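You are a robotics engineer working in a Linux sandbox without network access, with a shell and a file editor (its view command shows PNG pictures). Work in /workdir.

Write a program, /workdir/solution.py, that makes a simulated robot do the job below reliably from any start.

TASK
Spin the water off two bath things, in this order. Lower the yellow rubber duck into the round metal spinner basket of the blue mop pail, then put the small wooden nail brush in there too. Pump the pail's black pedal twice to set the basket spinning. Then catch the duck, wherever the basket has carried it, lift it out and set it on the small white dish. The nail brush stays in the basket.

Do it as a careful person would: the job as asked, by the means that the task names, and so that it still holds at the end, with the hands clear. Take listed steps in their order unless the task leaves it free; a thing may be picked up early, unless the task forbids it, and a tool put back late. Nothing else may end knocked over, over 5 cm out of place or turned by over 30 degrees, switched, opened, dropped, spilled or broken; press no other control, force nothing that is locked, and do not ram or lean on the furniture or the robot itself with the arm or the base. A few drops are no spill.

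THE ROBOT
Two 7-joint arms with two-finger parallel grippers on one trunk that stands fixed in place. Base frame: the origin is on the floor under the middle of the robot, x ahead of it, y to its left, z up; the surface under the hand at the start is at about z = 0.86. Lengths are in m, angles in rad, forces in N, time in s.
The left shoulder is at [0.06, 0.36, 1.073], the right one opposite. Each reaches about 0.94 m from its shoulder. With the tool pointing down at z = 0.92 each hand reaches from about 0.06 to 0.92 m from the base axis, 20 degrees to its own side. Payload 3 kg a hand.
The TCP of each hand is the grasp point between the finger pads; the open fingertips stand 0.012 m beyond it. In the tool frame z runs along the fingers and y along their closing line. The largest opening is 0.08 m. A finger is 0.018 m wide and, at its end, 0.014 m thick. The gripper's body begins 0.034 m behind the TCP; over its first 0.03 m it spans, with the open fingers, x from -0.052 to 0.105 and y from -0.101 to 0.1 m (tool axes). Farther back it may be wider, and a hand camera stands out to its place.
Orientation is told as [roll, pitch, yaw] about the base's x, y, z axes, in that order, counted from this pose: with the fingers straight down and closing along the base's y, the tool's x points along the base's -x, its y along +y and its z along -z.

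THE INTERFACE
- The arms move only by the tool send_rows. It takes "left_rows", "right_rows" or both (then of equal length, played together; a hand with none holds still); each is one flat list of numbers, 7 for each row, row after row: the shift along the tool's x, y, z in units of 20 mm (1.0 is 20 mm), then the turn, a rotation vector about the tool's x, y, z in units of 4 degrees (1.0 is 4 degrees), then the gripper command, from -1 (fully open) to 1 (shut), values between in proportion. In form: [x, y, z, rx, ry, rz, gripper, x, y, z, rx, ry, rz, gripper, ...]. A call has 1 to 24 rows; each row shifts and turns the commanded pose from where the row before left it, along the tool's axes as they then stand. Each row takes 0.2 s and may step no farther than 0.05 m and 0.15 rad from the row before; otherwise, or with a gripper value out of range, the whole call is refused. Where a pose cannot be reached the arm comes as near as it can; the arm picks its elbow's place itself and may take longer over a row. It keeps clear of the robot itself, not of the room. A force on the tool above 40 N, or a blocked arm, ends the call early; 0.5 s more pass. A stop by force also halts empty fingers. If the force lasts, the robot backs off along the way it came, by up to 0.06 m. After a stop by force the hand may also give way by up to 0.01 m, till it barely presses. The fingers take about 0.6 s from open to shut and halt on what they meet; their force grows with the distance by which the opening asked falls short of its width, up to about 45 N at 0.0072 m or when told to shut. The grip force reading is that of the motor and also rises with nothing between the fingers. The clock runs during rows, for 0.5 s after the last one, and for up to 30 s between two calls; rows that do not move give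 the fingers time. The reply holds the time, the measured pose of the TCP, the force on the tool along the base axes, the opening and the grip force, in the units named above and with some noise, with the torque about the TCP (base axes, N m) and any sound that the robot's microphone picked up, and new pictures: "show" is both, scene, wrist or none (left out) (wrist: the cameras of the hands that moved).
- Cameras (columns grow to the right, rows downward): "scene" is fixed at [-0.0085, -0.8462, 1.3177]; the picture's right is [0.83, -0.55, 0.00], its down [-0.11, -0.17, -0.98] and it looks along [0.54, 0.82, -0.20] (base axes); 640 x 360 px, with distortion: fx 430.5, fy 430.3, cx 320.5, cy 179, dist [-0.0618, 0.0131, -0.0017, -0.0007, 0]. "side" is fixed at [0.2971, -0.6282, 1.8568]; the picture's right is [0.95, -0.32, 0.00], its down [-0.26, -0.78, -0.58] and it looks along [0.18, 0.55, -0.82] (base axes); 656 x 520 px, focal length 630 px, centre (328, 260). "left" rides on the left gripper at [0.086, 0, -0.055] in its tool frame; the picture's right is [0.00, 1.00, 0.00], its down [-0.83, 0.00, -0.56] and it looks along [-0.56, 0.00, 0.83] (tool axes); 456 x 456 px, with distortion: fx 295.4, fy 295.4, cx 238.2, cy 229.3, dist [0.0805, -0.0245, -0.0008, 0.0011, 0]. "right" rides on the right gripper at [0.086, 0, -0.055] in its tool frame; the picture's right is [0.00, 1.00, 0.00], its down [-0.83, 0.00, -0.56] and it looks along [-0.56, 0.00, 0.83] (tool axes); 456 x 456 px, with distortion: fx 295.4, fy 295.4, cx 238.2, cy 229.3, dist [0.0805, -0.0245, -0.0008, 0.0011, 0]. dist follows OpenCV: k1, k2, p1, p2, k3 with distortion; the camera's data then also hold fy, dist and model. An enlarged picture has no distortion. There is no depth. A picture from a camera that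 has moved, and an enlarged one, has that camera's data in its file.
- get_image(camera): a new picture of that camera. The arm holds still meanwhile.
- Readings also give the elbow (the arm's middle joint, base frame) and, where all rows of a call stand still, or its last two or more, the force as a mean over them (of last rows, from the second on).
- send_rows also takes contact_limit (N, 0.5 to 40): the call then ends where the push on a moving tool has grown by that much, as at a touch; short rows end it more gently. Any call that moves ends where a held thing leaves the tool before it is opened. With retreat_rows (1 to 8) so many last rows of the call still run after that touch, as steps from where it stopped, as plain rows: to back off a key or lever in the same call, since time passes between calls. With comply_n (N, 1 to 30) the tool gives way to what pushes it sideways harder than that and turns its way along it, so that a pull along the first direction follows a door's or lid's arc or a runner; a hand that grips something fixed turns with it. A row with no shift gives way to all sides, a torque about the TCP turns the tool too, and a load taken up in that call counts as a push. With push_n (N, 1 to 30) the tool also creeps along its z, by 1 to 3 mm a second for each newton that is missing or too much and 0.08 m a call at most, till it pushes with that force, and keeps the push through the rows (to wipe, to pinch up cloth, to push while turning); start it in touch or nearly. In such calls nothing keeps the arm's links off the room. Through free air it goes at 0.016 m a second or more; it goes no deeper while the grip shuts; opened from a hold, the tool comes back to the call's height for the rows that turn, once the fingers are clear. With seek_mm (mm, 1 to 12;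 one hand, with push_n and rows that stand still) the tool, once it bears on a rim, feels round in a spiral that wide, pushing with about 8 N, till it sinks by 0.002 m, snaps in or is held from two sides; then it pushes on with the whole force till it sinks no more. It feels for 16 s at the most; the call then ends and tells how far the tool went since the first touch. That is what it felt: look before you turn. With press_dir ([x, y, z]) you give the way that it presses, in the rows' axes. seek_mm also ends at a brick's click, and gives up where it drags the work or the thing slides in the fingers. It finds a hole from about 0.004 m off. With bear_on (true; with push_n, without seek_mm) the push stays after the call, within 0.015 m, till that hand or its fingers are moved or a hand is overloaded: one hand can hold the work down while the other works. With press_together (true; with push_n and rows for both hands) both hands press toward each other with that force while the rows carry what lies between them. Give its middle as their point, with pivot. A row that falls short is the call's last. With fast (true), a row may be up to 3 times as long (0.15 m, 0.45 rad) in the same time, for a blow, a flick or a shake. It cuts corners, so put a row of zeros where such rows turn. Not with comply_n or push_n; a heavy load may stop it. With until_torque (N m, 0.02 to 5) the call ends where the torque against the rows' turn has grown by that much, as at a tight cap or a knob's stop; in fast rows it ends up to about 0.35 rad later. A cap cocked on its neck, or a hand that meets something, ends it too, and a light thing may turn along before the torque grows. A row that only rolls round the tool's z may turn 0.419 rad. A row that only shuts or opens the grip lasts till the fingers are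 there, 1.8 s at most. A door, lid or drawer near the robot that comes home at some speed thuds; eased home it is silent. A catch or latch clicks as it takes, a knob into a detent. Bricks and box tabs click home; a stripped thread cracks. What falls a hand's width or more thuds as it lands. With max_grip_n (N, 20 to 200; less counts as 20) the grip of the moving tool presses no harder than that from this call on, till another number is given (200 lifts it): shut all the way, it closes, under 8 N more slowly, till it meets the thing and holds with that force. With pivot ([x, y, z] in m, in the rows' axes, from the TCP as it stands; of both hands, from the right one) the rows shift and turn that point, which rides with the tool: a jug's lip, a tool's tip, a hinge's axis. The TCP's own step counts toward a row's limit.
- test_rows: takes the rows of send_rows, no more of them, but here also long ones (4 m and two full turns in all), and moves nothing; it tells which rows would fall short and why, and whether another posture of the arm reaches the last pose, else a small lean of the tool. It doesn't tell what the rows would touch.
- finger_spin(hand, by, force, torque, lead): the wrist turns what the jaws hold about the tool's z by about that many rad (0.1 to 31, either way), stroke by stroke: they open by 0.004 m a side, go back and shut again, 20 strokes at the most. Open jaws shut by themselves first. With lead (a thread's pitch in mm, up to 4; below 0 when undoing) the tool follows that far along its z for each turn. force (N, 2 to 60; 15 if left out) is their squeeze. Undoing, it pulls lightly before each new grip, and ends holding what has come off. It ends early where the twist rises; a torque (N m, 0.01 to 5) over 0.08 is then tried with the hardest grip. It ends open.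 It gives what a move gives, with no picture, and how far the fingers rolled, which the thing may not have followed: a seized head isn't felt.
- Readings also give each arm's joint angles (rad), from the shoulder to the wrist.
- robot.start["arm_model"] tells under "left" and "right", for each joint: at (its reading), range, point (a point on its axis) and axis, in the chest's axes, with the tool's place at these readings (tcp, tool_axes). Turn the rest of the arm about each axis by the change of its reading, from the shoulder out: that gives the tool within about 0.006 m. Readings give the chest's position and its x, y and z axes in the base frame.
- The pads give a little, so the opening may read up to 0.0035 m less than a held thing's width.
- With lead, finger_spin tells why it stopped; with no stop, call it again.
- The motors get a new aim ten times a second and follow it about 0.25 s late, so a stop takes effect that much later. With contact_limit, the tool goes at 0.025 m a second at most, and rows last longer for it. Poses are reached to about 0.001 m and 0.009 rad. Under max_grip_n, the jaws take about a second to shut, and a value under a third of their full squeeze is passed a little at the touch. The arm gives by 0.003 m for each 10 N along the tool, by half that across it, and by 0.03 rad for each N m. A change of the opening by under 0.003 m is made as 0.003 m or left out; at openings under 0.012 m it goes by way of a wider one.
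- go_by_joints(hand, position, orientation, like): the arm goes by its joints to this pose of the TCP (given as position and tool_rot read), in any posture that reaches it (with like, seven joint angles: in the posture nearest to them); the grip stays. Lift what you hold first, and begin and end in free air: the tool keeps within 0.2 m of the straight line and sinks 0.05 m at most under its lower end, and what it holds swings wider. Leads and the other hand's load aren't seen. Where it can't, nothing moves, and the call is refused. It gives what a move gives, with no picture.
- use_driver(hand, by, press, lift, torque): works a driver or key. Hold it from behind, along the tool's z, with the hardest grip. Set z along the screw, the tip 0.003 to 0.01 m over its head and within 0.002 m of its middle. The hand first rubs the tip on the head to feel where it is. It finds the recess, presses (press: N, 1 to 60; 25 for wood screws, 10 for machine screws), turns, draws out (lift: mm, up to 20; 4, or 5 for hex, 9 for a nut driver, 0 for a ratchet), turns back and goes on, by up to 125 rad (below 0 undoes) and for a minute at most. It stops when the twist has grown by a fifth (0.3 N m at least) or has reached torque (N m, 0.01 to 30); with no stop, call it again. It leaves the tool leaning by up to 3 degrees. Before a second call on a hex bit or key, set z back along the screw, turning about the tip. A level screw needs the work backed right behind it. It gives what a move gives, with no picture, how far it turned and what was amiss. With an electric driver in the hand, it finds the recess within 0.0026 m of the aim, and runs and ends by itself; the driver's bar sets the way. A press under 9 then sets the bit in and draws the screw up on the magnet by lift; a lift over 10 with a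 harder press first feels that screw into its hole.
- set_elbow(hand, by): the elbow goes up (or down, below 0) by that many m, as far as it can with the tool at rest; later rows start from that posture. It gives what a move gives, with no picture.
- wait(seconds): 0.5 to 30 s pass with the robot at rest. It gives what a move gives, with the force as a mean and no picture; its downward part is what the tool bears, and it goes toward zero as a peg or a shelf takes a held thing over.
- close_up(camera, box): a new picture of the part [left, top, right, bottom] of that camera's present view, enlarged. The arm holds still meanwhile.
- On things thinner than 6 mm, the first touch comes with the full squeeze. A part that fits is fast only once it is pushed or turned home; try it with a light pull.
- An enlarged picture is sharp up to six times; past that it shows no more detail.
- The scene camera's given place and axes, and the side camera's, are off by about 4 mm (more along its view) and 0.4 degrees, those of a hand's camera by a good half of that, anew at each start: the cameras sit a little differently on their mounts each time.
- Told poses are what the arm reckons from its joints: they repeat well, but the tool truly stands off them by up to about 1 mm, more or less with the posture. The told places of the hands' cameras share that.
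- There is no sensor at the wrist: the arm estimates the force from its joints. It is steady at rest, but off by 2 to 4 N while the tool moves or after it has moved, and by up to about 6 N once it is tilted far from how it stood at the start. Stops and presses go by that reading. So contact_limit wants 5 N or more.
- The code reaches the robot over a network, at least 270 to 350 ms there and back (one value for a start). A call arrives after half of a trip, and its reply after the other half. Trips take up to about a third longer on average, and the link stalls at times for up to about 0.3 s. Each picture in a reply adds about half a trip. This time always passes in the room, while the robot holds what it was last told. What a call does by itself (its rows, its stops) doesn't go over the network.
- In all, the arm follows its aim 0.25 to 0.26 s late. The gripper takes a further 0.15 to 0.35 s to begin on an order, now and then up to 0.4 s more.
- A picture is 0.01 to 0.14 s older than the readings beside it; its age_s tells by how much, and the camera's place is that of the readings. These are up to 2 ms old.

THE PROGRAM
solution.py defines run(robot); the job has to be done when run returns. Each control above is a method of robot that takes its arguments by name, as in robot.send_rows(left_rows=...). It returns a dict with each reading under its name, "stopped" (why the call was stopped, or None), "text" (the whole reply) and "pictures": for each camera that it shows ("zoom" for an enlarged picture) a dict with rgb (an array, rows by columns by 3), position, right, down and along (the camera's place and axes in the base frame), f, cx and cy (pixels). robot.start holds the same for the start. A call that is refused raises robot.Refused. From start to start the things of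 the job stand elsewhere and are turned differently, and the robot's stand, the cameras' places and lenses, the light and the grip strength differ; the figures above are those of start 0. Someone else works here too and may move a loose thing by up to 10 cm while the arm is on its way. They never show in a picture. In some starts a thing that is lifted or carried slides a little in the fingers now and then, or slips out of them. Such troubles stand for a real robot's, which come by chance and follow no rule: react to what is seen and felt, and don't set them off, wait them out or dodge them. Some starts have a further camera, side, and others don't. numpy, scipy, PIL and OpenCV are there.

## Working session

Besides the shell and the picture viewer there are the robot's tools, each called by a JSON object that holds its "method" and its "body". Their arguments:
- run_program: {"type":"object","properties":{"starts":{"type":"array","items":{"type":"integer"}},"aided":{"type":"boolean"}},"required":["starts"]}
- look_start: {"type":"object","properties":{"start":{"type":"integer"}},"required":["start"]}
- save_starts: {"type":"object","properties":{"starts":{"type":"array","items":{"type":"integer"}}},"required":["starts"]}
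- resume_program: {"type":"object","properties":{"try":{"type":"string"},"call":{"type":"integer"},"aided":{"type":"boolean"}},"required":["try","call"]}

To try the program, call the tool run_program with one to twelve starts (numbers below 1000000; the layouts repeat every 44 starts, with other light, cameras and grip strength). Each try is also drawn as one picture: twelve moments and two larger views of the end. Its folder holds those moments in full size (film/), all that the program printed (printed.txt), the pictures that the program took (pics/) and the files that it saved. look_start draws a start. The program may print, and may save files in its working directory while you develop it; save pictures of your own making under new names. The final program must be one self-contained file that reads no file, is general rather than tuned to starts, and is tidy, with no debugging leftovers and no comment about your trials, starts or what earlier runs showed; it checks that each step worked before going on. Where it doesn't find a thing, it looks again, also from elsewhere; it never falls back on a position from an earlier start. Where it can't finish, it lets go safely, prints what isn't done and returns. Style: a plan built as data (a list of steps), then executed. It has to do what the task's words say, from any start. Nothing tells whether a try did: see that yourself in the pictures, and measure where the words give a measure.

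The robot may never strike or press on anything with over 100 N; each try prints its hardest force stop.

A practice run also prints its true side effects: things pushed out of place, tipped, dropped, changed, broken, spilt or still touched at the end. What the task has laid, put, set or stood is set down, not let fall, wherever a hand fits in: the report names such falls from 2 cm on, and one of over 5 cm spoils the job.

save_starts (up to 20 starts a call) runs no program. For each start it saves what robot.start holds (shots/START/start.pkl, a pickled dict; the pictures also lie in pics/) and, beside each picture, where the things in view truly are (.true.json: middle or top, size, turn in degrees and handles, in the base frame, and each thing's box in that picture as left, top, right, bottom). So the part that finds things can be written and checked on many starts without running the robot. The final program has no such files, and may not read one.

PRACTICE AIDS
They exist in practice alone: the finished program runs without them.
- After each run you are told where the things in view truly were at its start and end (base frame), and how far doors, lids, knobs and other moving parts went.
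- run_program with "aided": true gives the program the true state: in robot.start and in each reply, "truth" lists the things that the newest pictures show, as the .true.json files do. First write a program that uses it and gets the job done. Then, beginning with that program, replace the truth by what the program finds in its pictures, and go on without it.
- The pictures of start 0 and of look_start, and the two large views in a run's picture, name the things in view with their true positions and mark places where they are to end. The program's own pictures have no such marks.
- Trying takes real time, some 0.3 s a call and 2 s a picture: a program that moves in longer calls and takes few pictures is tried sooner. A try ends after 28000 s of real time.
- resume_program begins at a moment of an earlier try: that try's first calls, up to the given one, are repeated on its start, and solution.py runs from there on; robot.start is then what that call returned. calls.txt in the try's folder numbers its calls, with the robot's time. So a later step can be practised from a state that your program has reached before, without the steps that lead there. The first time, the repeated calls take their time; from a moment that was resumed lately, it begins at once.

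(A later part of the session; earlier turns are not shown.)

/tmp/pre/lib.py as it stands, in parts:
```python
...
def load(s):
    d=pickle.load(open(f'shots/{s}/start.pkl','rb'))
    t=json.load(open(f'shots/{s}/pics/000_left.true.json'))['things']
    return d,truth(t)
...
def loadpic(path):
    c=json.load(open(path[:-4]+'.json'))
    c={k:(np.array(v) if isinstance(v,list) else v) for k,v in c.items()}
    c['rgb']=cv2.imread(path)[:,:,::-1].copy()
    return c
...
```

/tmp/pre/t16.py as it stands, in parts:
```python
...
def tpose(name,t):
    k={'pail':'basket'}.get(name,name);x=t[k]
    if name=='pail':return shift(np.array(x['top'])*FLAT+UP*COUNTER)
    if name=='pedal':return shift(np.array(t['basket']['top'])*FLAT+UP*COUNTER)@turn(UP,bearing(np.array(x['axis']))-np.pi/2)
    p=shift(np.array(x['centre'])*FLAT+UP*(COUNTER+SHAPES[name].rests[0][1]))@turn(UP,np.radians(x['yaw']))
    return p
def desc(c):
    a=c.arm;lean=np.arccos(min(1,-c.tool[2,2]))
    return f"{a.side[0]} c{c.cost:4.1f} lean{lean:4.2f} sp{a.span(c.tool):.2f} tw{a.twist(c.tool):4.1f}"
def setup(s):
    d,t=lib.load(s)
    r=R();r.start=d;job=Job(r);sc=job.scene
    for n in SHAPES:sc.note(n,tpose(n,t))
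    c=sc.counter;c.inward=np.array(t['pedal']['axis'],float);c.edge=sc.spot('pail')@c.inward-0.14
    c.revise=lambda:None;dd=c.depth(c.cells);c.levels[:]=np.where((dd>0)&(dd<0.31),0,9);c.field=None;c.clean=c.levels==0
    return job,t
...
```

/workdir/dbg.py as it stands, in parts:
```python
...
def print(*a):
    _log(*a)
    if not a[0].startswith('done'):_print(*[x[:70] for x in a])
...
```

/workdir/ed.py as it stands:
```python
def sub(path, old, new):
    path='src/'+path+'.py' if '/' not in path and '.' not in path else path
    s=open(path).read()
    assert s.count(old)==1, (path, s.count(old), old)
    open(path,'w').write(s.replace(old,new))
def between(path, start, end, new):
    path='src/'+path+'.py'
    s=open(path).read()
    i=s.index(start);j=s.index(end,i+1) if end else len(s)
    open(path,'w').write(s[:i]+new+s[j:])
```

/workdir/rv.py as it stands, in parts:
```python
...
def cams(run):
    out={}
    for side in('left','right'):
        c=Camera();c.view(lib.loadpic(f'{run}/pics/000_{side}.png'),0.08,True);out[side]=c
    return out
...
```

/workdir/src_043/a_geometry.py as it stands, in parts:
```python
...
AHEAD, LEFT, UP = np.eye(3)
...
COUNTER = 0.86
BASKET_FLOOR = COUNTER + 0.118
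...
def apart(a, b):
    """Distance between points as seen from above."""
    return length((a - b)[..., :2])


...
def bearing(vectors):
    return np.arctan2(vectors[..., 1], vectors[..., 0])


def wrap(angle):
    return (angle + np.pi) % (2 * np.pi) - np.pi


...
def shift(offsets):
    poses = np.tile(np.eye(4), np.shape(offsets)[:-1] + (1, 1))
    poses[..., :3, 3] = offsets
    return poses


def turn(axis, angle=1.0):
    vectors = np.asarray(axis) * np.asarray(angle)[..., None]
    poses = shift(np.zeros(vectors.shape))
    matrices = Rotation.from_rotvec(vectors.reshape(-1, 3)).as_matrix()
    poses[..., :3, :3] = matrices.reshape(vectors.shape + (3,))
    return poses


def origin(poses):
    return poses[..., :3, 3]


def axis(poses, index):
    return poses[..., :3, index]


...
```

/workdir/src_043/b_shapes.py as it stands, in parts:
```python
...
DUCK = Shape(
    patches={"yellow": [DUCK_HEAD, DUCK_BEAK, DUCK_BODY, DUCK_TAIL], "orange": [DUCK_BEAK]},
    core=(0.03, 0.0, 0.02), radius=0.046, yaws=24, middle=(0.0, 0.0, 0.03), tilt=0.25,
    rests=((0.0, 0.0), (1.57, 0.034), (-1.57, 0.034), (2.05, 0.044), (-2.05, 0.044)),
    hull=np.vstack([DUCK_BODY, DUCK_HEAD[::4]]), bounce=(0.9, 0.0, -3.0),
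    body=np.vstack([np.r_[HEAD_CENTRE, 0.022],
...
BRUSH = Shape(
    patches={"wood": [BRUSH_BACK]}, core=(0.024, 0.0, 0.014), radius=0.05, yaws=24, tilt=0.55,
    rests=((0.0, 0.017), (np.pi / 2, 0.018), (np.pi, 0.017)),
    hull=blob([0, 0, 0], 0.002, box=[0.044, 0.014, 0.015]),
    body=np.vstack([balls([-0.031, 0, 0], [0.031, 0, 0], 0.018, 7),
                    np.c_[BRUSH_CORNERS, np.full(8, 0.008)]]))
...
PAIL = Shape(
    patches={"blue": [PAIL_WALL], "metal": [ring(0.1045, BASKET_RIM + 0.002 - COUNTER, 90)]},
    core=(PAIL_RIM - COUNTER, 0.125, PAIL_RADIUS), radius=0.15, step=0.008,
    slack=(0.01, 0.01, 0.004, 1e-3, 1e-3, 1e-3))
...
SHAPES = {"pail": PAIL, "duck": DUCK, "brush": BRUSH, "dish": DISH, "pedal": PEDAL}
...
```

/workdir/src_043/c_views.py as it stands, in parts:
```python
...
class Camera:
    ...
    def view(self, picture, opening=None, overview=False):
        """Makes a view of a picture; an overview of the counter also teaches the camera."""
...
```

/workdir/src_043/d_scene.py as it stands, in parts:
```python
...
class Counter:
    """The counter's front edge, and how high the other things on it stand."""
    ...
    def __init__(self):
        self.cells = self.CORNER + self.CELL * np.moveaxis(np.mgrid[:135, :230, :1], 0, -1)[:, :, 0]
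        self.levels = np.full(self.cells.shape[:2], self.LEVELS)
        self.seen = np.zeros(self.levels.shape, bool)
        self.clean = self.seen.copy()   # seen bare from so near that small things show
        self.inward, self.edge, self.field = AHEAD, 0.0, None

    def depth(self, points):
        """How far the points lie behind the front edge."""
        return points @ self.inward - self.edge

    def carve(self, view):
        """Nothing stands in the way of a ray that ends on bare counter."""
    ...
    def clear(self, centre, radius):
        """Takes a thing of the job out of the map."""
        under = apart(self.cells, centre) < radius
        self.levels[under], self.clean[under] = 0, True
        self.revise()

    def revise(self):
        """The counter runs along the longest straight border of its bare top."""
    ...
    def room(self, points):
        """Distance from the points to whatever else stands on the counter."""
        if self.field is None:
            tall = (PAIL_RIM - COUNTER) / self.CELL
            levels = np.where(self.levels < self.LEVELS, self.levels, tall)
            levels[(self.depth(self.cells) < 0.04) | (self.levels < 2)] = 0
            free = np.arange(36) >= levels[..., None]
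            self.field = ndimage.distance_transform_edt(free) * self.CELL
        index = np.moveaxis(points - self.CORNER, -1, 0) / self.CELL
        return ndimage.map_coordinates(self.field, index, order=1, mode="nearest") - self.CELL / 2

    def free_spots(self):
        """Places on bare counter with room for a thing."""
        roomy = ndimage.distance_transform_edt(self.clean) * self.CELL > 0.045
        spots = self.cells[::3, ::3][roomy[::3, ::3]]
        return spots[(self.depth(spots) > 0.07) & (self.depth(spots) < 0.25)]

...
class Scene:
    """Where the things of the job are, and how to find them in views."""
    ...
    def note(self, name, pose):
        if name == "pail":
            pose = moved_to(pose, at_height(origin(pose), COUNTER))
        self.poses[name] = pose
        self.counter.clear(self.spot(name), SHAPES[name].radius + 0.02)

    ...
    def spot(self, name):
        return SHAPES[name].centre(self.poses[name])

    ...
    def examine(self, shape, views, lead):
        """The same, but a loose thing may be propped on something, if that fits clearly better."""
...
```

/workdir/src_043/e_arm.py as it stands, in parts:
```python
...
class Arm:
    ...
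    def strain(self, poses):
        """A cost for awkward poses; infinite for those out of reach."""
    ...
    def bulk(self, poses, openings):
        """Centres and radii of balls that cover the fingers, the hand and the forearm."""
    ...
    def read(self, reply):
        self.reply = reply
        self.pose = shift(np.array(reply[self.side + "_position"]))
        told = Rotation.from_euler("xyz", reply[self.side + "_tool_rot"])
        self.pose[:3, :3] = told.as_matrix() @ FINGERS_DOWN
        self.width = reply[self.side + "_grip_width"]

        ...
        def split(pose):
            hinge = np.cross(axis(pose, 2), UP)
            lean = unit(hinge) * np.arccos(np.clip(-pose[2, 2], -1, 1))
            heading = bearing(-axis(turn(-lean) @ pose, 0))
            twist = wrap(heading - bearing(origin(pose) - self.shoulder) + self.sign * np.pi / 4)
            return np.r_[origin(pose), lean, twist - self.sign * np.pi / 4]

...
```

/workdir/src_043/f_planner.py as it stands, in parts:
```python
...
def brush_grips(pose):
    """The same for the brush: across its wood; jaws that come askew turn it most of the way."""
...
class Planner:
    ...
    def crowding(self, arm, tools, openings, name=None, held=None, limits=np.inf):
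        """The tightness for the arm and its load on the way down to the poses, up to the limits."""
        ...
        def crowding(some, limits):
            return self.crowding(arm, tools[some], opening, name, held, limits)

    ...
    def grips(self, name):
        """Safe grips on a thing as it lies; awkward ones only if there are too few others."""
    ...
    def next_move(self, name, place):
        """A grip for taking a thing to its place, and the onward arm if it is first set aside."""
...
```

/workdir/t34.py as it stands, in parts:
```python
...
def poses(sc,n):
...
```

```bash
cd /workdir && cat dbg.py mk.sh build.sh t16.py rv.py pics.py; ls runs/043_start104 runs/043_start104/pics; cat runs/043_start104/calls.txt | cut -c1-150 | tail -40
```

```text
# ======== debug tail
import time as _time, functools as _ft
_T={'t':0.0,'truth':{},'calls':0}
_NAMES={'duck':('rubber duck','yaw'),'brush':('nail brush','yaw'),'dish':('tablet dish','yaw'),'pail':('mop spinner basket','top'),'pedal':('mop pail pedal','pivot'),'spin':('mop spinner basket','now')}
_print=print
def _log(*a):
    with open('log.txt','a') as f:_print(*a,file=f)
def print(*a):
    _log(*a)
    if not a[0].startswith('done'):_print(*[x[:70] for x in a])
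def _p(*a): _log('%6.1f #%d'%(_T['t'],_T['calls']),*a)
def _take(rep):
    if 't' in rep:_T['t']=rep['t']
    tr=rep.get('truth')
    if tr:
        tr=tr['things'] if isinstance(tr,dict) else tr
        for k,(n,f) in _NAMES.items():
            for x in tr:
                if x['name']==n and f in x:_T['truth'][k]=x
def _err(shape,pose):
    if pose is None:return 'none'
    name=[k for k,v in SHAPES.items() if v is shape][0]
    o=origin(pose);yaw=np.degrees(bearing(axis(pose,0)))
    s='%s (%.3f %.3f %.3f) yaw %.0f up %.2f'%(name,*o,yaw,pose[2,2])
    x=_T['truth'].get(name)
    if x:
        if name=='pedal':s+=' ERR yaw %.1f'%np.degrees(wrap(np.radians(yaw)-bearing(np.array(x['axis']))+np.pi/2))
        else:
            c=np.array(x['top' if name=='pail' else 'centre'])
            me=placed(pose,np.array([[0,0,0.0375 if name=='duck' else 0]]))[0]
            s+=' ERR %.1f %.1f'%tuple((me-c)[:2]*1e3)
            if name in GRIPS:
                m=360 if name=='duck' else 180
                s+=' %.1f yaw %.0f tilt %s'%((me-c)[2]*1e3,(yaw-x['yaw']+m/2)%m-m/2,x['tilt'])
    return s
def _wrap(cls,name,after):
    f=getattr(cls,name)
    @_ft.wraps(f)
    def g(self,*a,**k):
        t0=_time.process_time();r=f(self,*a,**k);after(self,a,k,r,_time.process_time()-t0);return r
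    setattr(cls,name,g)
def _desc(c):
    if c is None or c.arm is None:return 'None'
    a=c.arm
    return '%s c%.1f (%.3f %.3f %.3f) head %.0f lean %.2f span %.2f tw %.1f op %.3f'%(a.side,c.cost,*origin(c.tool),np.degrees(bearing(-axis(c.tool,0))),np.arccos(min(1,-c.tool[2,2])),a.span(c.tool),a.twist(c.tool),c.opening)
_wrap(Scene,'search',lambda s,a,k,r,dt:_p(' search %.2f'%r.score,_err(SHAPES[a[0]],r.pose),'%d views %.1fs'%(len(a[1]),dt)))
_wrap(Scene,'track',lambda s,a,k,r,dt:_p(' track %.2f'%r.score,_err(SHAPES[a[0]],r.pose)))
_wrap(Scene,'track_in_hand',lambda s,a,k,r,dt:_p(' in hand %.2f'%r.score,_err(SHAPES[a[0]],r.pose),'held',origin(np.linalg.inv(a[1])@r.pose).round(4)))
_wrap(Scene,'search_pedal',lambda s,a,k,r,dt:_p(' pedal %.2f'%r.score,_err(PEDAL,r.pose)))
_wrap(Scene,'note',lambda s,a,k,r,dt:_p('NOTE',_err(SHAPES[a[0]],a[1]),'score %.2f'%s.contrast(SHAPES[a[0]],a[1],[v for _,v in _T['job'].fresh[-2:]])[0],'edge %.0f %.3f'%(np.degrees(bearing(s.counter.inward)),s.counter.depth(s.spot('pail')))))
_wrap(Planner,'outlook',lambda s,a,k,r,dt:_p(' look',a[0].round(2),_desc(r)))
_wrap(Planner,'next_move',lambda s,a,k,r,dt:_p('MOVE',a,_desc(r[0]),'aside',r[1] and r[1].side,'held',origin(r[0].held).round(3),'%.1fs'%dt))
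_wrap(Planner,'pedal_press',lambda s,a,k,r,dt:_p('PRESS',_desc(r)))
_wrap(Job,'choose_setting',lambda s,a,k,r,dt:_p(' setting',_desc(r),'aside',s.onward and s.onward.side,'thing',(origin(r.thing)-s.scene.spot(a[0])).round(3)))
def _legs(s,a,k,r,dt):
    _p(' haul',' '.join('%d:d%.2f,r%.2f,z%.2f'%(len(l),s.scene.counter.depth(origin(l[-1])),apart(origin(l[-1]),s.scene.spot('pail')),origin(l[-1])[2]) for l in r),'%.1fs'%dt)
_wrap(Planner,'haul',_legs)
_wrap(Job,'lower',lambda s,a,k,r,dt:_p(' lower to %.3f left %.4f'%(a[1],origin(s.arm.pose)[2]-origin(a[0])[2]-a[1])))
_wrap(Planner,'transfer',lambda s,a,k,r,dt:_p('  transfer',a[:2],[x.side for x in a[2:]],'%.1f'%r[0],_desc(r[1]),'>',_desc(r[2])))
_wrap(Camera,'calibrate',lambda s,a,k,r,dt:_p('  mount',(origin(s.mount)*1e3).round(1),(Rotation.from_matrix(s.mount[:3,:3]).as_rotvec()*1e3).round(1),len(s.matches),sum(len(m[1]) for m in s.matches),'%.1fs'%dt) if s.matches else 0)
_wrap(Arm,'set_fingers',lambda s,a,k,r,dt:_p(' fingers',a,s.width,s.reply[s.side+'_grip_force']))
class _Robot:
    def __init__(s,r):s._r=r;s.start=r.start;s.Refused=r.Refused;_take(r.start)
    def __getattr__(s,n):
        f=getattr(s._r,n)
        def g(**k):
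            _T['calls']+=1;r=f(**k);_take(r)
            if r.get('stopped'):_p('  STOP',r['stopped'][:110])
            for l in r['text'].split('\n'):
                if l and not l.startswith(('taken','stops so','t:','left_','right_','chest','left joints allow','right joints allow','stopped')):_p('  TEXT',l[:200])
            return r
        return g
_follow=Arm.follow
def _f(self,poses,**k):
    r=_follow(self,poses,**k)
    if len(poses):
        e=np.linalg.inv(poses[-1])@self.pose;a=Rotation.from_matrix(e[:3,:3]).magnitude()
        if length(origin(e))>0.003 or a>0.02:_p('  off',self.side,((origin(self.pose)-origin(poses[-1]))*1e3).round(1),'%.3f'%a,'span %.3f tw %.2f'%(self.span(poses[-1]),self.twist(poses[-1])),self.reply[self.side+'_joint angles'],self.reply[self.side+'_contact_force'])
        w=self.forearm(self.pose)[0];sp=length(w-self.shoulder);ch=unit(w-self.shoulder);el=np.array(self.reply[self.side+'_elbow'])-self.shoulder
        ac=unit(np.cross(ch,UP));sw=np.degrees(np.arctan2(el@ac,el@np.cross(ac,ch)))
        if abs(sw)>35 or (origin(self.pose)[2]<1.12 and abs(sw)>18):_p('  swivel %.0f'%sw,self.side,self.reply[self.side+'_joint angles'],self.reply[self.side+'_contact_force'])
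    return r
Arm.follow=_f
_init=Job.__init__
def _i(self,robot):_T['job']=self;_init(self,robot)
Job.__init__=_i
_run=run
def run(robot):
    _run(_Robot(robot))
    _p('END cpu %.0f'%_time.process_time(),'spin',_T['truth'].get('spin',{}).get('now'))
#!/bin/bash
cd /workdir && ./build.sh && cat sol.py dbg.py > solution.py && python3 -c "import solution"
#!/bin/bash
cd /workdir && cat src/[a-z]_*.py > sol.py
import sys,time,os,lib
from sol import *
class R:pass
def tpose(name,t):
    k={'pail':'basket'}.get(name,name);x=t[k]
    if name=='pail':return shift(np.array(x['top'])*FLAT+UP*COUNTER)
    if name=='pedal':return shift(np.array(t['basket']['top'])*FLAT+UP*COUNTER)@turn(UP,bearing(np.array(x['axis']))-np.pi/2)
    p=shift(np.array(x['centre'])*FLAT+UP*(COUNTER+SHAPES[name].rests[0][1]))@turn(UP,np.radians(x['yaw']))
    return p
def desc(c):
    a=c.arm;lean=np.arccos(min(1,-c.tool[2,2]))
    return f"{a.side[0]} c{c.cost:4.1f} lean{lean:4.2f} sp{a.span(c.tool):.2f} tw{a.twist(c.tool):4.1f}"
def setup(s):
    d,t=lib.load(s)
    r=R();r.start=d;job=Job(r);sc=job.scene
    for n in SHAPES:sc.note(n,tpose(n,t))
    c=sc.counter;c.inward=np.array(t['pedal']['axis'],float);c.edge=sc.spot('pail')@c.inward-0.14
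    c.revise=lambda:None;dd=c.depth(c.cells);c.levels[:]=np.where((dd>0)&(dd<0.31),0,9);c.field=None;c.clean=c.levels==0
    return job,t
def carry(job,name,place):
    sc,pl=job.scene,job.planner;out=''
    for i in range(4):
        t0=time.time()
        try:g,aside=pl.next_move(name,place)
        except Setback as e:return out+f' FAIL {e}'
        held=np.linalg.inv(g.tool)@g.thing
        st=pl.setting(g,name,0.054,place,aside)
        a=g.arm;a.pose=pl.above(g.tool,0.025);a.width=0.04;t1=time.time();legs=pl.haul(a,st.tool,name,held)
        def rows(l):
            l=np.array(l);return len(l)
        hs='legs '+'/'.join('%d%s'%(len(l),'H' if max(origin(np.array(l))[:,2])>1.1 else '') for l in legs)
        for l in legs:
            l=np.array(l)
            if origin(l)[:,2].max()>1.1:hs+=' '+' '.join('d%.2f r%.2f z%.2f'%(sc.counter.depth(origin(p)),apart(origin(p),sc.spot('pail')),origin(p)[2]) for p in (l[0],l[-1]) if not sc.in_pail(origin(p)))
        out+=' {%s %.1fs}'%(hs,time.time()-t1)
        skew=np.degrees(wrap(2*(bearing(axis(g.tool,0))-bearing(axis(sc.poses[name],0))))/2)
        out+=f' [{"aside " if aside else ""}{desc(g)} sk{skew:3.0f} > {desc(st)} {time.time()-t0:.1f}s]'
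        th=st.thing;fl=sc.floor_under(SHAPES[name],origin(th))
        sc.note(name,shift(origin(th)*FLAT+UP*(fl+SHAPES[name].rests[0][1]))@turn(UP,bearing(axis(th,0))))
        if aside:pl.relays.append((name,place))
        if not aside:
            if place=='pail':
                v=sc.spot('pail')-origin(th);lv,pc=hanging(SHAPES[name],held,BASKET_FLOOR)
                out+=f" r{apart(origin(th),sc.spot('pail')):.3f} f{np.degrees(wrap(bearing(axis(th,0))-bearing(v))):.0f} fall{origin(th)[2]-origin(sc.poses[name])[2]:.3f}"
            return out
    return out+' LOOP'
if __name__=='__main__':
  for s in [int(x) for x in sys.argv[1:]]:
    job,t=setup(s);sc=job.scene
    print(s,'duck ',carry(job,'duck','pail'))
    print(s,'brush',carry(job,'brush','pail'))
    if os.environ.get('SHORT'):continue
    try:print(s,'pedal',desc(job.planner.pedal_press()))
    except Setback as e:print(s,'pedal FAIL',e)
    c=shift(sc.spot('pail'));rot=c@turn(UP,s*1.7)@np.linalg.inv(c)
    for n in GRIPS:sc.poses[n]=rot@sc.poses[n]
    print(s,'out  ',carry(job,'duck','dish'),flush=True)
"""offline views of a run"""
import glob,re,sys,lib
from sol import *
def cams(run):
    out={}
    for side in('left','right'):
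        c=Camera();c.view(lib.loadpic(f'{run}/pics/000_{side}.png'),0.08,True);out[side]=c
    return out
def views(run,nums,opening=0.06,cs=None,overview=False):
    cs=cs or cams(run);out=[]
    for n in nums:
        f=glob.glob(f'{run}/pics/{n:03d}_*.png')[0];side='left' if 'left' in f else 'right';p=lib.loadpic(f)
        v=cs[side].view(p,opening,overview);v.rgb=p['rgb'];v.name=f'{n}{side[0]}';out.append(v)
    return out
def draw(v,sc,shape,pose,im,col=(255,0,255)):
    for _,c,pts,n in sc.outlines(shape,pose,[v]):
        for q in v.pixels(placed(np.linalg.inv(v.told@v.camera.mount),pts)):cv2.circle(im,(int(q[0]),int(q[1])),1,col,-1)
def sheet(ims,n,out='view/a.png',h=340):
    ims=[cv2.resize(i if i.ndim==3 else np.dstack([i]*3),(h,h),interpolation=cv2.INTER_AREA) for i in ims]
    while len(ims)%n:ims.append(ims[0]*0)
    cv2.imwrite(out,np.vstack([np.hstack(ims[i:i+n]) for i in range(0,len(ims),n)]))
def m8(v,k):return (np.nan_to_num(v.maps[k],nan=0.2)*255).clip(0,255).astype(np.uint8)
def bgr(v):
    im=v.rgb[:,:,::-1].copy();cv2.putText(im,v.name,(5,25),0,0.9,(0,0,255),2);return im
if __name__=='__main__':
    vs=views(sys.argv[1],[int(x) for x in sys.argv[3:]]);ims=[]
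    ks=sys.argv[2].split(',')
    for v in vs:ims+=[bgr(v)]+[m8(v,k) for k in ks if k]
    sheet(ims,4 if len(ks)!=2 else 6,h=340 if len(ks)!=2 else 260)
def calibrated(run,c):
    """cameras after the run's overview pictures"""
    cs=cams(run)
    for f in sorted(glob.glob(f'{run}/pics/*t.png'))[2:]:
        p=lib.loadpic(f);d=unit(c+0.118*UP-p['position']);side='left' if 'left' in f else 'right'
        if p['position'][2]>1.205 and abs(np.arccos(d@p['along'])-0.2)>0.08 and len(cs[side].matches)<8:cs[side].view(p,0.08,True)
    return cs
"""pics.py run x y z r : sheet of the pictures taken near a camera position, or pics.py run n1 n2..."""
import sys,json,glob,cv2,numpy as np
r='runs/'+sys.argv[1]+'/pics/'
fs=sorted(glob.glob(r+'*.png'))
if len(sys.argv)==2:
    print(' '.join('%s%s(%.2f %.2f %.2f)'%(f[-12:].split('/')[-1].lstrip('s/')[:3] if 0 else f.split('/')[-1][:3],f.split('/')[-1][4],*json.load(open(f[:-4]+'.json'))['position']) for f in fs));sys.exit()
ims=[]
for n in sys.argv[2:]:
    f=glob.glob(r+'%03d_*.png'%int(n))[0];im=cv2.resize(cv2.imread(f),(456,456));cv2.putText(im,str(n),(5,25),0,0.9,(0,0,255),2);ims.append(im)
while len(ims)%3:ims.append(ims[0]*0)
cv2.imwrite('view/a.png',np.vstack([np.hstack(ims[i:i+3]) for i in range(0,len(ims),3)]))
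runs/043_start104:
calls.txt
film
film.png
pics
printed.txt
solution.py

runs/043_start104/pics:
000_left.json
000_left.png
000_right.json
000_right.png
000_scene.json
000_scene.png
000_side.json
000_side.png
002_left.json
002_left.png
004_left.json
004_left.png
005_left.json
005_left.png
009_left.json
009_left.png
010_left.json
010_left.png
012_left.json
012_left.png
014_left.json
014_left.png
015_left.json
015_left.png
017_left.json
017_left.png
019_left.json
019_left.png
024_left.json
024_left.png
026_left.json
026_left.png
029_left.json
029_left.png
033_left.json
033_left.png
037_left.json
037_left.png
044_left.json
044_left.png
045_left.json
045_left.png
046_left.json
046_left.png
048_left.json
048_left.png
051_left.json
051_left.png
054_left.json
054_left.png
057_left.json
057_left.png
058_left.json
058_left.png
061_left.json
061_left.png
063_left.json
063_left.png
066_left.json
066_left.png
067_left.json
067_left.png
070_left.json
070_left.png
073_left.json
073_left.png
075_left.json
075_left.png
077_left.json
077_left.png
080_left.json
080_left.png
082_left.json
082_left.png
085_left.json
085_left.png
086_left.json
086_left.png
089_left.json
089_left.png
091_left.json
091_left.png
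094_left.json
094_left.png
095_left.json
095_left.png
097_left.json
097_left.png
100_left.json
100_left.png
33 152.5 s send_rows
34 154.3 s send_rows
35 161.4 s send_rows
36 165.0 s send_rows
37 172.9 s send_rows
38 174.0 s send_rows
39 178.7 s send_rows
40 186.7 s send_rows
41 187.7 s send_rows
42 195.1 s send_rows
43 198.8 s send_rows
44 206.4 s send_rows
45 207.5 s send_rows
46 212.1 s send_rows
47 219.8 s send_rows
48 220.8 s send_rows
49 227.6 s send_rows
50 231.2 s send_rows
51 239.1 s send_rows
52 240.1 s send_rows
53 245.0 s send_rows
54 253.1 s send_rows
55 254.2 s send_rows
56 261.2 s send_rows
57 264.8 s send_rows
58 273.0 s send_rows
59 274.1 s send_rows
60 279.4 s send_rows
61 287.7 s send_rows
62 288.7 s send_rows
63 296.3 s send_rows
64 299.9 s send_rows
65 307.9 s send_rows
66 308.9 s send_rows
67 313.9 s send_rows
68 321.9 s send_rows
69 323.0 s send_rows
70 330.2 s send_rows
71 333.9 s send_rows
72 340.2 s send_rows
```

View /workdir/runs/043_start104/film.png

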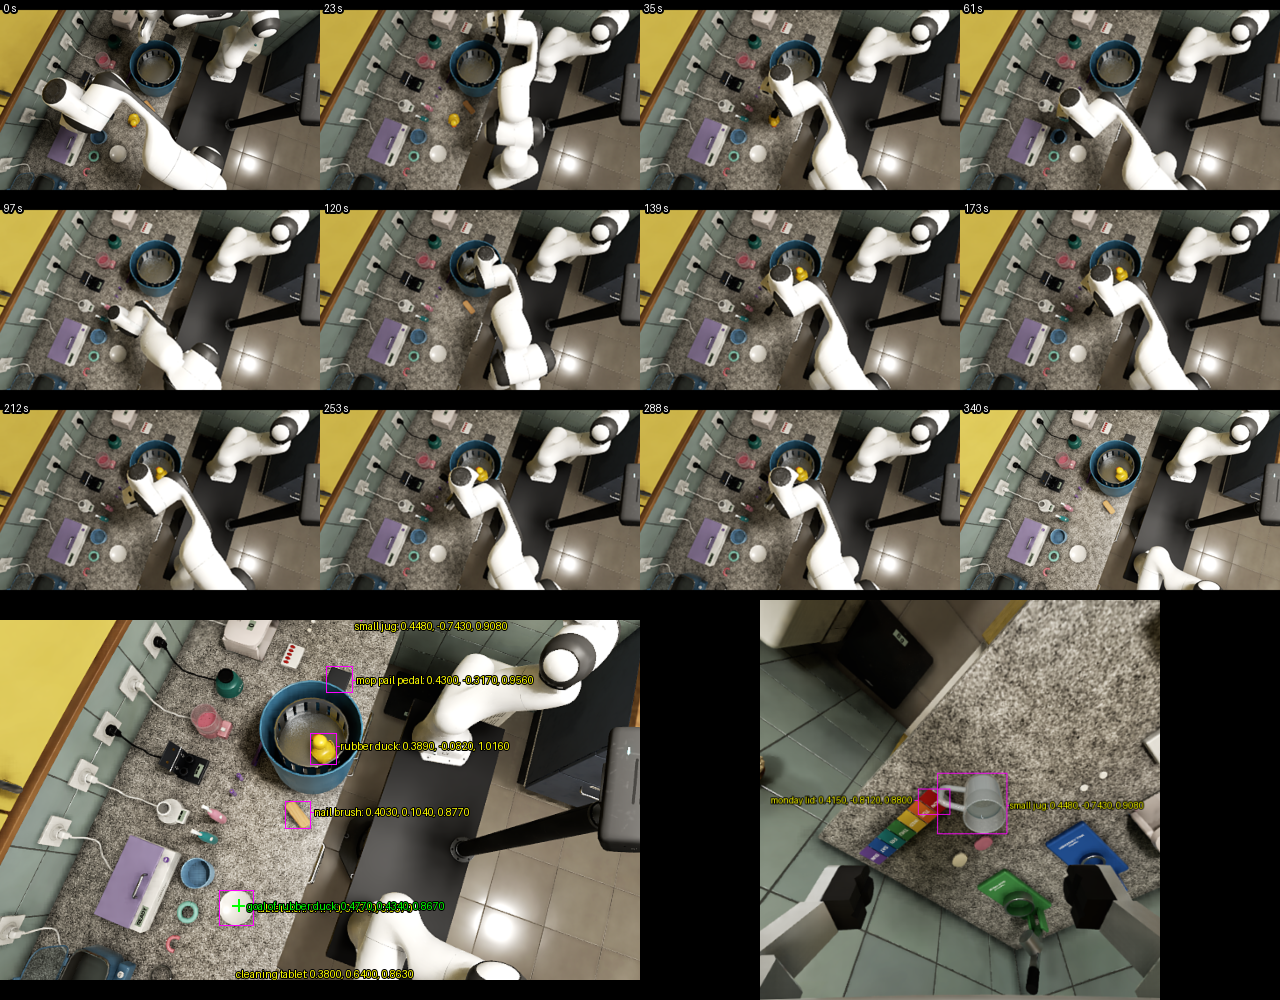

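```bash
cd /workdir && python3 pics.py 043_start104; cat lib.py; python3 t16.py 16
```

```text
000l(0.47 0.26 1.37) 000r(0.38 -0.15 1.39) 000s(0.27 0.28 2.05) 000s(0.10 0.85 1.62) 002l(0.38 -0.04 1.25) 004l(0.48 -0.04 1.25) 005l(0.46 -0.34 1.26) 009l(0.27 -0.22 1.22) 010l(0.31 0.10 1.25) 012l(0.40 0.21 1.25) 014l(0.41 0.50 1.25) 015l(0.41 0.36 1.25) 017l(0.36 0.19 1.25) 019l(0.43 0.31 1.25) 024l(0.40 0.29 1.05) 026l(0.40 0.29 0.98) 029l(0.40 0.29 1.01) 033l(0.48 -0.13 1.26) 037l(0.47 -0.12 1.12) 044l(0.50 -0.14 1.25) 045l(0.47 -0.03 1.25) 046l(0.43 0.20 1.25) 048l(0.30 0.13 1.25) 051l(0.50 0.08 1.25) 054l(0.33 0.03 1.25) 057l(0.43 0.20 1.25) 058l(0.33 0.17 1.25) 061l(0.50 0.08 1.25) 063l(0.33 0.03 1.25) 066l(0.43 0.20 1.25) 067l(0.33 0.17 1.25) 070l(0.50 0.08 1.25) 073l(0.33 0.03 1.25) 075l(0.43 0.20 1.25) 077l(0.33 0.17 1.25) 080l(0.50 0.08 1.25) 082l(0.34 0.03 1.25) 085l(0.43 0.20 1.25) 086l(0.33 0.17 1.25) 089l(0.51 0.08 1.25) 091l(0.33 0.03 1.25) 094l(0.43 0.20 1.25) 095l(0.33 0.17 1.25) 097l(0.50 0.08 1.25) 100l(0.33 0.03 1.25)
import pickle,json,cv2,numpy as np
def load(s):
    d=pickle.load(open(f'shots/{s}/start.pkl','rb'))
    t=json.load(open(f'shots/{s}/pics/000_left.true.json'))['things']
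    return d,truth(t)
def truth(t):
    def g(n,k):
        l=[x for x in t if x['name']==n and k in x]
        return l[0] if l else None
    return dict(duck=g('rubber duck','yaw'),brush=g('nail brush','yaw'),dish=g('tablet dish','yaw'),basket=g('mop spinner basket','top'),pedal=g('mop pail pedal','pivot'),spin=g('mop spinner basket','now'))
def loadpic(path):
    c=json.load(open(path[:-4]+'.json'))
    c={k:(np.array(v) if isinstance(v,list) else v) for k,v in c.items()}
    c['rgb']=cv2.imread(path)[:,:,::-1].copy()
    return c
def proj(c,P):
    P=np.asarray(P,float)-c['position']
    z=P@c['along'];x=P@c['right']/z;y=P@c['down']/z
    k1,k2,p1,p2,k3=c.get('dist',np.zeros(5)) if c.get('dist') is not None else np.zeros(5)
    r2=x*x+y*y;g=1+r2*(k1+r2*(k2+r2*k3))
    xd=x*g+2*p1*x*y+p2*(r2+2*x*x);yd=y*g+p1*(r2+2*y*y)+2*p2*x*y
    return np.stack([c['cx']+c['f']*xd,c['cy']+c.get('fy',c['f'])*yd],-1)
def rays(c,uv):
    uv=np.asarray(uv,float)
    xd=(uv[...,0]-c['cx'])/c['f'];yd=(uv[...,1]-c['cy'])/c.get('fy',c['f'])
    k1,k2,p1,p2,k3=c.get('dist',np.zeros(5)) if c.get('dist') is not None else np.zeros(5)
    x,y=xd,yd
    for _ in range(8):
        r2=x*x+y*y;g=1+r2*(k1+r2*(k2+r2*k3))
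        x=(xd-2*p1*x*y-p2*(r2+2*x*x))/g;y=(yd-p1*(r2+2*y*y)-2*p2*x*y)/g
    d=x[...,None]*c['right']+y[...,None]*c['down']+c['along']
    return d/np.linalg.norm(d,axis=-1,keepdims=True)
def circle(c,r,z,n=90):
    a=np.linspace(0,2*np.pi,n,endpoint=False)
    return np.stack([c[0]+r*np.cos(a),c[1]+r*np.sin(a),np.full(n,z)],1)
def crop(c,P,half,k,marks=()):
    u=proj(c,P);x0=int(u[0]-half);y0=int(u[1]-half)
    M=np.array([[k,0,-k*x0+(k-1)/2],[0,k,-k*y0+(k-1)/2]],float)
    im=cv2.warpAffine(c['rgb'][:,:,::-1],M,(int(2*half*k),int(2*half*k)),flags=cv2.INTER_CUBIC)
    for pts,col in marks:
        for q in np.atleast_2d(proj(c,pts)):
            q=M[:,:2]@q+M[:,2]
            cv2.circle(im,(int(round(q[0])),int(round(q[1]))),1,col,-1)
    return im
16 duck   {legs 3/18H d0.17 r0.27 z0.99 0.1s} [r c 0.1 lean0.00 sp0.62 tw-2.6 sk 15 > r c 1.1 lean0.00 sp0.40 tw-2.4 7.9s] r0.050 f-10 fall0.000
16 brush  {legs 3/29H d0.15 r0.22 z0.97 0.1s} [r c 1.7 lean0.45 sp0.54 tw-0.1 sk-30 > r c 2.4 lean0.00 sp0.38 tw 1.7 3.8s] r0.025 f-126 fall0.018
16 pedal r c 2.9 lean0.45 sp0.37 tw 1.7
16 out    {legs 42H/16 d0.14 r0.22 z0.97 0.1s} [l c 0.9 lean0.00 sp0.52 tw 2.4 sk  0 > l c 0.7 lean0.00 sp0.33 tw 1.7 1.4s]
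```

```bash
cd /workdir && cat > t60.py <<'E'
import glob,sys,time,lib
from t16 import *
import rv
job,t=setup(16);sc=job.scene;pl=job.planner
print({n:(sc.spot(n).round(3),round(np.degrees(bearing(axis(sc.poses[n],0))))) for n in sc.poses})
print([a.shoulder for a in job.arms])
def pose(n,x,y,yaw,fl):return shift(np.array([x,y,fl+SHAPES[n].rests[0][1]]))@turn(UP,np.radians(yaw))
sc.poses['brush']=pose('brush',0.403,0.104,148,COUNTER)
sc.poses['duck']=pose('duck',0.389,-0.082,-36,BASKET_FLOOR)
def report():
    gs=list(pl.grips('brush'));print(len(gs),'grips',sorted(round(g.cost,1) for g in gs)[:8])
    try:g,o=pl.next_move('brush','pail');print(desc(g),o)
    except Setback as e:print(e)
report()
run='runs/043_start104'
sc.counter=Counter()
cs=rv.cams(run)
for f in sorted(glob.glob(f'{run}/pics/*t.png')):
    n=int(f.split('/')[-1][:3])
    if n in (24,26,29,33,37,44,45,2,4) or n>48:continue
    side='left' if 'left' in f else 'right'
    sc.counter.carve(cs[side].view(lib.loadpic(f),0.08,n>0))
for n in sc.poses:sc.note(n,sc.poses[n])
print(sc.counter.inward,sc.counter.depth(sc.spot('pail')))
report()
im=(sc.counter.levels*28).astype(np.uint8)[25:85,70:170]
cv2.imwrite('view/a.png',cv2.resize(im,None,fx=8,fy=8,interpolation=0))
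E
python3 t60.py
```

```text
{'pail': (array([ 0.43, -0.1 ,  0.86]), 0), 'duck': (array([0.459, 0.214, 0.89 ]), 120), 'brush': (array([0.403, 0.104, 0.877]), 148), 'dish': (array([0.477, 0.434, 0.86 ]), 74), 'pedal': (array([ 0.43 , -0.315,  0.955]), -90)}
[array([0.06 , 0.36 , 1.073]), array([ 0.06 , -0.36 ,  1.073])]
534 grips [np.float64(1.2), np.float64(1.3), np.float64(1.3), np.float64(1.5), np.float64(1.5), np.float64(1.5), np.float64(1.6), np.float64(1.7)]
r c 1.7 lean0.45 sp0.54 tw-0.1 None
[1. 0. 0.] 0.14999999999999997
534 grips [np.float64(1.2), np.float64(1.3), np.float64(1.3), np.float64(1.5), np.float64(1.5), np.float64(1.5), np.float64(1.6), np.float64(1.7)]
r c 1.7 lean0.45 sp0.54 tw-0.1 None
```

```bash
cd /workdir && cat > t61.py <<'E'
exec(open('t60.py').read().replace('\nreport()','\n'))
def vs(*ns,ov=False):return [cs['left'].view(lib.loadpic(glob.glob(f'{run}/pics/{n:03d}_*.png')[0]),0.08,False) for n in ns]
def show(n,f):print(n,'%.2f'%f.score,origin(f.pose).round(3),'yaw %.0f'%np.degrees(bearing(axis(f.pose,0))),f.pose[2,:3].round(2))
v=vs(44,45)
f=sc.examine(PAIL,v,sc.spot('pail'));show('pail',f);sc.note('pail',f.pose)
f=sc.examine(DUCK,v,sc.spot('duck'));show('duck',f);sc.note('duck',f.pose)
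for p in((46,48),(51,54),(57,58),(61,63)):
    f=sc.examine(BRUSH,vs(*p),sc.spot('brush'));show('brush',f);sc.note('brush',f.pose)
    report()
E
python3 t61.py; python3 pics.py 043_start104 44 45 46 48 51 54
```

```text
{'pail': (array([ 0.43, -0.1 ,  0.86]), 0), 'duck': (array([0.459, 0.214, 0.89 ]), 120), 'brush': (array([0.403, 0.104, 0.877]), 148), 'dish': (array([0.477, 0.434, 0.86 ]), 74), 'pedal': (array([ 0.43 , -0.315,  0.955]), -90)}
[array([0.06 , 0.36 , 1.073]), array([ 0.06 , -0.36 ,  1.073])]
[1. 0. 0.] 0.14999999999999997
pail 0.93 [ 0.429 -0.1    0.86 ] yaw 0 [-0. -0.  1.]
duck 0.46 [ 0.388 -0.082  0.978] yaw -34 [-0.  0.  1.]
brush 0.70 [0.404 0.104 0.877] yaw -32 [-0. -0.  1.]
0 grips []
no safe grip on the brush was found
brush 0.73 [0.405 0.104 0.877] yaw -31 [0. 0. 1.]
0 grips []
no safe grip on the brush was found
brush 0.67 [0.404 0.103 0.877] yaw -32 [0. 0. 1.]
0 grips []
no safe grip on the brush was found
brush 0.70 [0.405 0.104 0.877] yaw -31 [0. 0. 1.]
0 grips []
no safe grip on the brush was found
```

```bash
cd /workdir && cat > t62.py <<'E'
exec(open('t61.py').read().split('for p in((46')[0])
report()
f=sc.examine(BRUSH,vs(46,48),sc.spot('brush'));show('brush',f);sc.note('brush',f.pose)
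print(f.pose)
tools,op,costs,things=brush_grips(f.pose)
print(np.isfinite(costs).sum(),np.isnan(costs).sum(),np.isnan(tools).any(axis=(1,2)).sum())
for arm in job.arms:
    tot=costs+arm.strain(tools);ok=np.isfinite(tot);print(arm.side,ok.sum())
    cr=pl.crowding(arm,tools[ok],op[ok],'brush');print(np.isfinite(cr).sum())
    c,r=arm.bulk(tools[ok],op[ok])
    gap=(sc.counter.room(c)-r).min(axis=1);print('room ok',(gap>0.004).sum(),gap.max())
print(sc.counter.inward,sc.counter.depth(sc.spot('pail')))
im=(sc.counter.levels*28).astype(np.uint8)[25:85,70:170]
cv2.imwrite('view/a.png',cv2.resize(im,None,fx=8,fy=8,interpolation=0))
E
python3 t62.py
```

```text
{'pail': (array([ 0.43, -0.1 ,  0.86]), 0), 'duck': (array([0.459, 0.214, 0.89 ]), 120), 'brush': (array([0.403, 0.104, 0.877]), 148), 'dish': (array([0.477, 0.434, 0.86 ]), 74), 'pedal': (array([ 0.43 , -0.315,  0.955]), -90)}
[array([0.06 , 0.36 , 1.073]), array([ 0.06 , -0.36 ,  1.073])]
[1. 0. 0.] 0.14999999999999997
pail 0.93 [ 0.429 -0.1    0.86 ] yaw 0 [-0. -0.  1.]
duck 0.46 [ 0.388 -0.082  0.978] yaw -34 [-0.  0.  1.]
0 grips []
no safe grip on the brush was found
brush 0.70 [0.404 0.104 0.877] yaw -32 [-0. -0.  1.]
[[ 8.47153312e-01  5.31348535e-01  2.56497574e-06  4.04231158e-01]
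 [-5.31348535e-01  8.47153312e-01  3.81431895e-06  1.03558429e-01]
 [-1.46194910e-07 -4.59420904e-06  1.00000000e+00  8.77000138e-01]
 [ 0.00000000e+00  0.00000000e+00  0.00000000e+00  1.00000000e+00]]
3430 0 0
left 2921
0
room ok 108 0.011568409884568503
right 2876
0
room ok 34 0.010366590125093514
[1. 0. 0.] 0.15883183405852824
```

View /workdir/view/a.png

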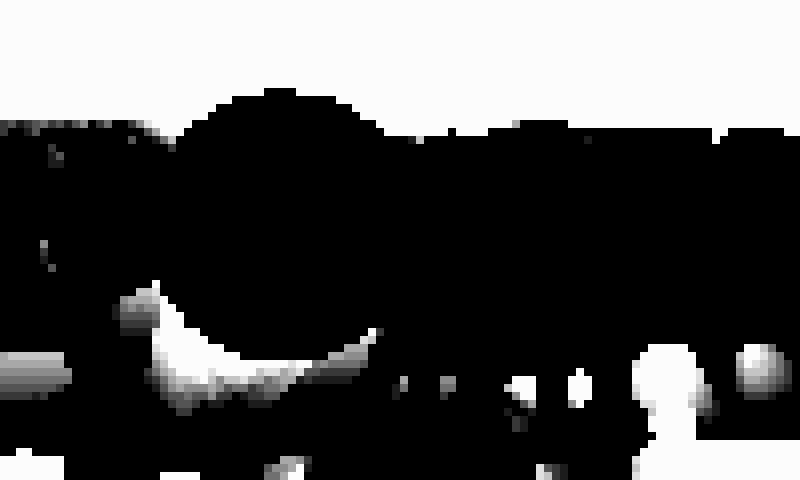

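```bash
cd /workdir && grep -h "NOTE" runs/04[12]*/log.txt runs/03[5-9]*/log.txt 2>/dev/null | sed 's/.*edge //' | awk '{printf "%.2f\n",$2}' | sort | uniq -c
cat > t63.py <<'E'
import glob,sys,time,lib,pickle,os
from t16 import *
import rv
def views(run):
    cs=rv.cams(run);out=[]
    for f in sorted(glob.glob(f'{run}/pics/*t.png')):
        n=int(f.split('/')[-1][:3]);p=lib.loadpic(f);side='left' if 'left' in f else 'right'
        if n==0 or 1.2<p['position'][2]:
            v=cs[side].view(p,0.08,False);v.maps={'bare':v.maps['bare']};out.append((n,v))
    return out
for run in sys.argv[1:]:
    s=int(run.split('start')[1]);d,t=lib.load(s%44)
    poses={n:tpose(n,t) for n in SHAPES};inw=np.array(t['pedal']['axis'],float);pc=origin(poses['pail'])
    sc=Scene();c=sc.counter;res=[]
    vs=views(run)
    for i,(n,v) in enumerate(vs):
        c.carve(v)
        if i==5:
            for k in('pail','pedal'):sc.note(k,poses[k])
        if i==11:
            for k in SHAPES:sc.note(k,poses[k])
        if i in(1,5,11,len(vs)-1):
            c.room(pc[None]);dd=(c.cells-pc)@inw+0.14;al=(c.cells-pc)@np.cross(UP,inw)
            wall=(c.field[:,:,1]==0)&(dd<0.07)&(abs(al)<0.6)
            res.append('%3.0f %.3f w%-3d'%(np.degrees(wrap(bearing(c.inward)-bearing(inw))),c.depth(pc),wall.sum()))
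    print(run[5:],' | '.join(res),flush=True)
E
(python3 t63.py runs/043_start10[0-5] runs/042_start{17,21,29} > /tmp/a.txt &  python3 t63.py runs/043_start10[6-9] runs/043_start11[01] runs/042_start{35,86,9} > /tmp/b.txt; wait); cat /tmp/a.txt /tmp/b.txt
```

```text
     95 0.14
     78 0.15
    105 0.16
      7 0.17
      2 0.25
      1 0.26
      2 0.28
043_start100  -1 0.132 w108 |  -1 0.151 w44  |   0 0.160 w9   |   0 0.150 w0  
043_start101  -1 0.130 w86  |   0 0.160 w37  |   0 0.140 w0   |   0 0.140 w0  
043_start102  -2 0.125 w93  |   4 0.165 w222 |   0 0.150 w1   |   0 0.150 w1  
043_start103   0 0.140 w98  |   0 0.150 w52  |   0 0.140 w0   |   0 0.140 w0  
043_start104   0 0.040 w0   |   0 0.160 w255 |   0 0.150 w5   |   0 0.150 w1  
043_start105 -113 0.423 w10095 |   2 0.165 w257 |   0 0.150 w0   |   0 0.150 w0  
042_start17   0 0.157 w239 |   0 0.164 w163 |   0 0.164 w2   |   0 0.157 w0  
042_start21   4 0.098 w42  |   4 0.163 w348 |   0 0.150 w3   |   0 0.130 w0  
042_start29  -5 0.122 w35  |   1 0.167 w238 |   0 0.164 w4   |   0 0.157 w0  
043_start106   0 0.136 w198 |   0 0.151 w70  |   0 0.144 w38  |   0 0.144 w38 
043_start107   0 0.130 w74  |   0 0.160 w50  |   0 0.140 w37  |   0 0.140 w16 
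043_start108  -1 0.140 w98  |   0 0.150 w22  |   0 0.140 w1   |   0 0.140 w0  
043_start109   2 0.010 w0   |   0 0.160 w247 |   0 0.150 w2   |   0 0.140 w0  
043_start110   0 0.130 w157 |   0 0.160 w192 |   0 0.150 w0   |   0 0.150 w0  
043_start111   2 0.130 w75  |   0 0.150 w62  |   0 0.150 w4   |   0 0.150 w4  
042_start35 -22 0.345 w2788 |   1 0.161 w87  |   0 0.140 w1   |   0 0.140 w1  
042_start86   1 0.128 w44  |   0 0.160 w41  |   0 0.150 w0   |   0 0.150 w0  
042_start9   1 0.128 w21  |   1 0.151 w2   |   0 0.140 w0   |   0 0.140 w0  
```

```bash
cd /workdir && cat > /tmp/e.py <<'E'
import sys;sys.path.insert(0,'/workdir')
from ed import *
sub('d_scene','''        self.clean = self.seen.copy()   # seen bare from so near that small things show
''','''        self.clean = self.seen.copy()   # seen bare from so near that small things show
        self.own = self.seen.copy()     # where a thing of the job was seen
''')
sub('d_scene','''        under = apart(self.cells, centre) < radius
        self.levels[under], self.clean[under] = 0, True
        self.revise()
''','''        self.own |= apart(self.cells, centre) < radius
        self.field = None
''')
sub('d_scene','''            levels[(self.depth(self.cells) < 0.04) | (self.levels < 2)] = 0
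''','''            # Near the front edge, the pictures can't tell the counter from what lies beyond it.
            levels[(self.depth(self.cells) < 0.06) | (self.levels < 2) | self.own] = 0
''')
sub('d_scene','''distance_transform_edt(self.clean) * self.CELL''','''distance_transform_edt(self.clean | self.own) * self.CELL''')
E
python3 /tmp/e.py; ./build.sh; sed -i 's/(dd<0.07)/(dd<0.085)/' t63.py
(python3 t63.py runs/043_start10[0-5] runs/042_start{17,21,29} > /tmp/a.txt &  python3 t63.py runs/043_start10[6-9] runs/043_start11[01] runs/042_start{35,86,9} > /tmp/b.txt; wait); cat /tmp/a.txt /tmp/b.txt
```

```text
043_start100  -1 0.132 w71  |  -1 0.132 w3   |   0 0.130 w0   |   0 0.130 w0  
043_start101  -1 0.130 w90  |   0 0.120 w0   |   0 0.130 w0   |   0 0.130 w0  
043_start102  -2 0.125 w96  |   0 0.130 w25  |   0 0.130 w0   |   0 0.130 w0  
043_start103   0 0.140 w115 |   0 0.140 w55  |  -1 0.145 w0   |   0 0.140 w0  
043_start104   0 0.040 w0   |   0 0.130 w44  |   0 0.130 w0   |   0 0.130 w0  
043_start105 -113 0.423 w10080 |   0 0.150 w106 |   0 0.143 w0   |   0 0.143 w0  
042_start17   0 0.157 w218 |   0 0.157 w117 |   4 0.194 w154 |   0 0.150 w0  
042_start21   4 0.098 w42  |   4 0.157 w304 |   0 0.130 w0   |   0 0.120 w0  
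042_start29  -5 0.122 w25  |   1 0.167 w212 |   0 0.150 w0   |   0 0.150 w0  
043_start106   0 0.136 w166 |   0 0.136 w52  |   0 0.136 w20  |   0 0.136 w20 
043_start107   0 0.130 w78  |   0 0.130 w23  |   0 0.130 w23  |   0 0.130 w7  
043_start108  -1 0.140 w82  |  -1 0.140 w17  |   0 0.140 w0   |   0 0.130 w0  
043_start109   2 0.010 w0   |   0 0.120 w0   |   0 0.120 w0   |   0 0.120 w0  
043_start110   0 0.130 w161 |   0 0.130 w76  |   0 0.130 w0   |   0 0.130 w0  
043_start111   2 0.130 w86  |   0 0.140 w57  |   0 0.140 w0   |   0 0.140 w0  
042_start35 -22 0.345 w2689 |   4 0.167 w138 |   0 0.140 w0   |   0 0.140 w0  
042_start86   1 0.128 w44  |   1 0.135 w28  |   0 0.130 w0   |   0 0.130 w0  
042_start9   1 0.128 w32  |   1 0.135 w4   |   0 0.130 w0   |   0 0.130 w0  
```

```bash
cd /workdir && cat > t64.py <<'E'
exec(open('t63.py').read().split('for run in sys.argv')[0])
ims=[]
for a in sys.argv[1:]:
    run,upto=a.split(':');upto=int(upto)
    s=int(run.split('start')[1]);d,t=lib.load(s%44)
    poses={n:tpose(n,t) for n in SHAPES};inw=np.array(t['pedal']['axis'],float);pc=origin(poses['pail'])
    sc=Scene();c=sc.counter
    for n,v in views('runs/'+run)[:upto+1]:c.carve(v)
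    for k in SHAPES:sc.note(k,poses[k])
    c.room(pc[None])
    im=np.dstack([(c.levels*20).astype(np.uint8)]*3);im[~c.seen&(c.levels>0)]=(90,40,0);im[c.own,1]+=50
    im[c.field[:,:,1]==0,2]=255
    im[abs((c.cells-pc)@inw+0.14)<0.005]=(0,255,0);im[abs(c.depth(c.cells))<0.005]=(255,0,255)
    ims.append(cv2.resize(im,None,fx=3,fy=3,interpolation=0))
while len(ims)%2:ims.append(ims[0]*0)
cv2.imwrite('view/a.png',np.vstack([np.hstack(ims[i:i+2]) for i in range(0,len(ims),2)]))
E
python3 t64.py 042_start17:11 042_start29:11 043_start106:99 043_start107:11
```

```text
(no output)
```

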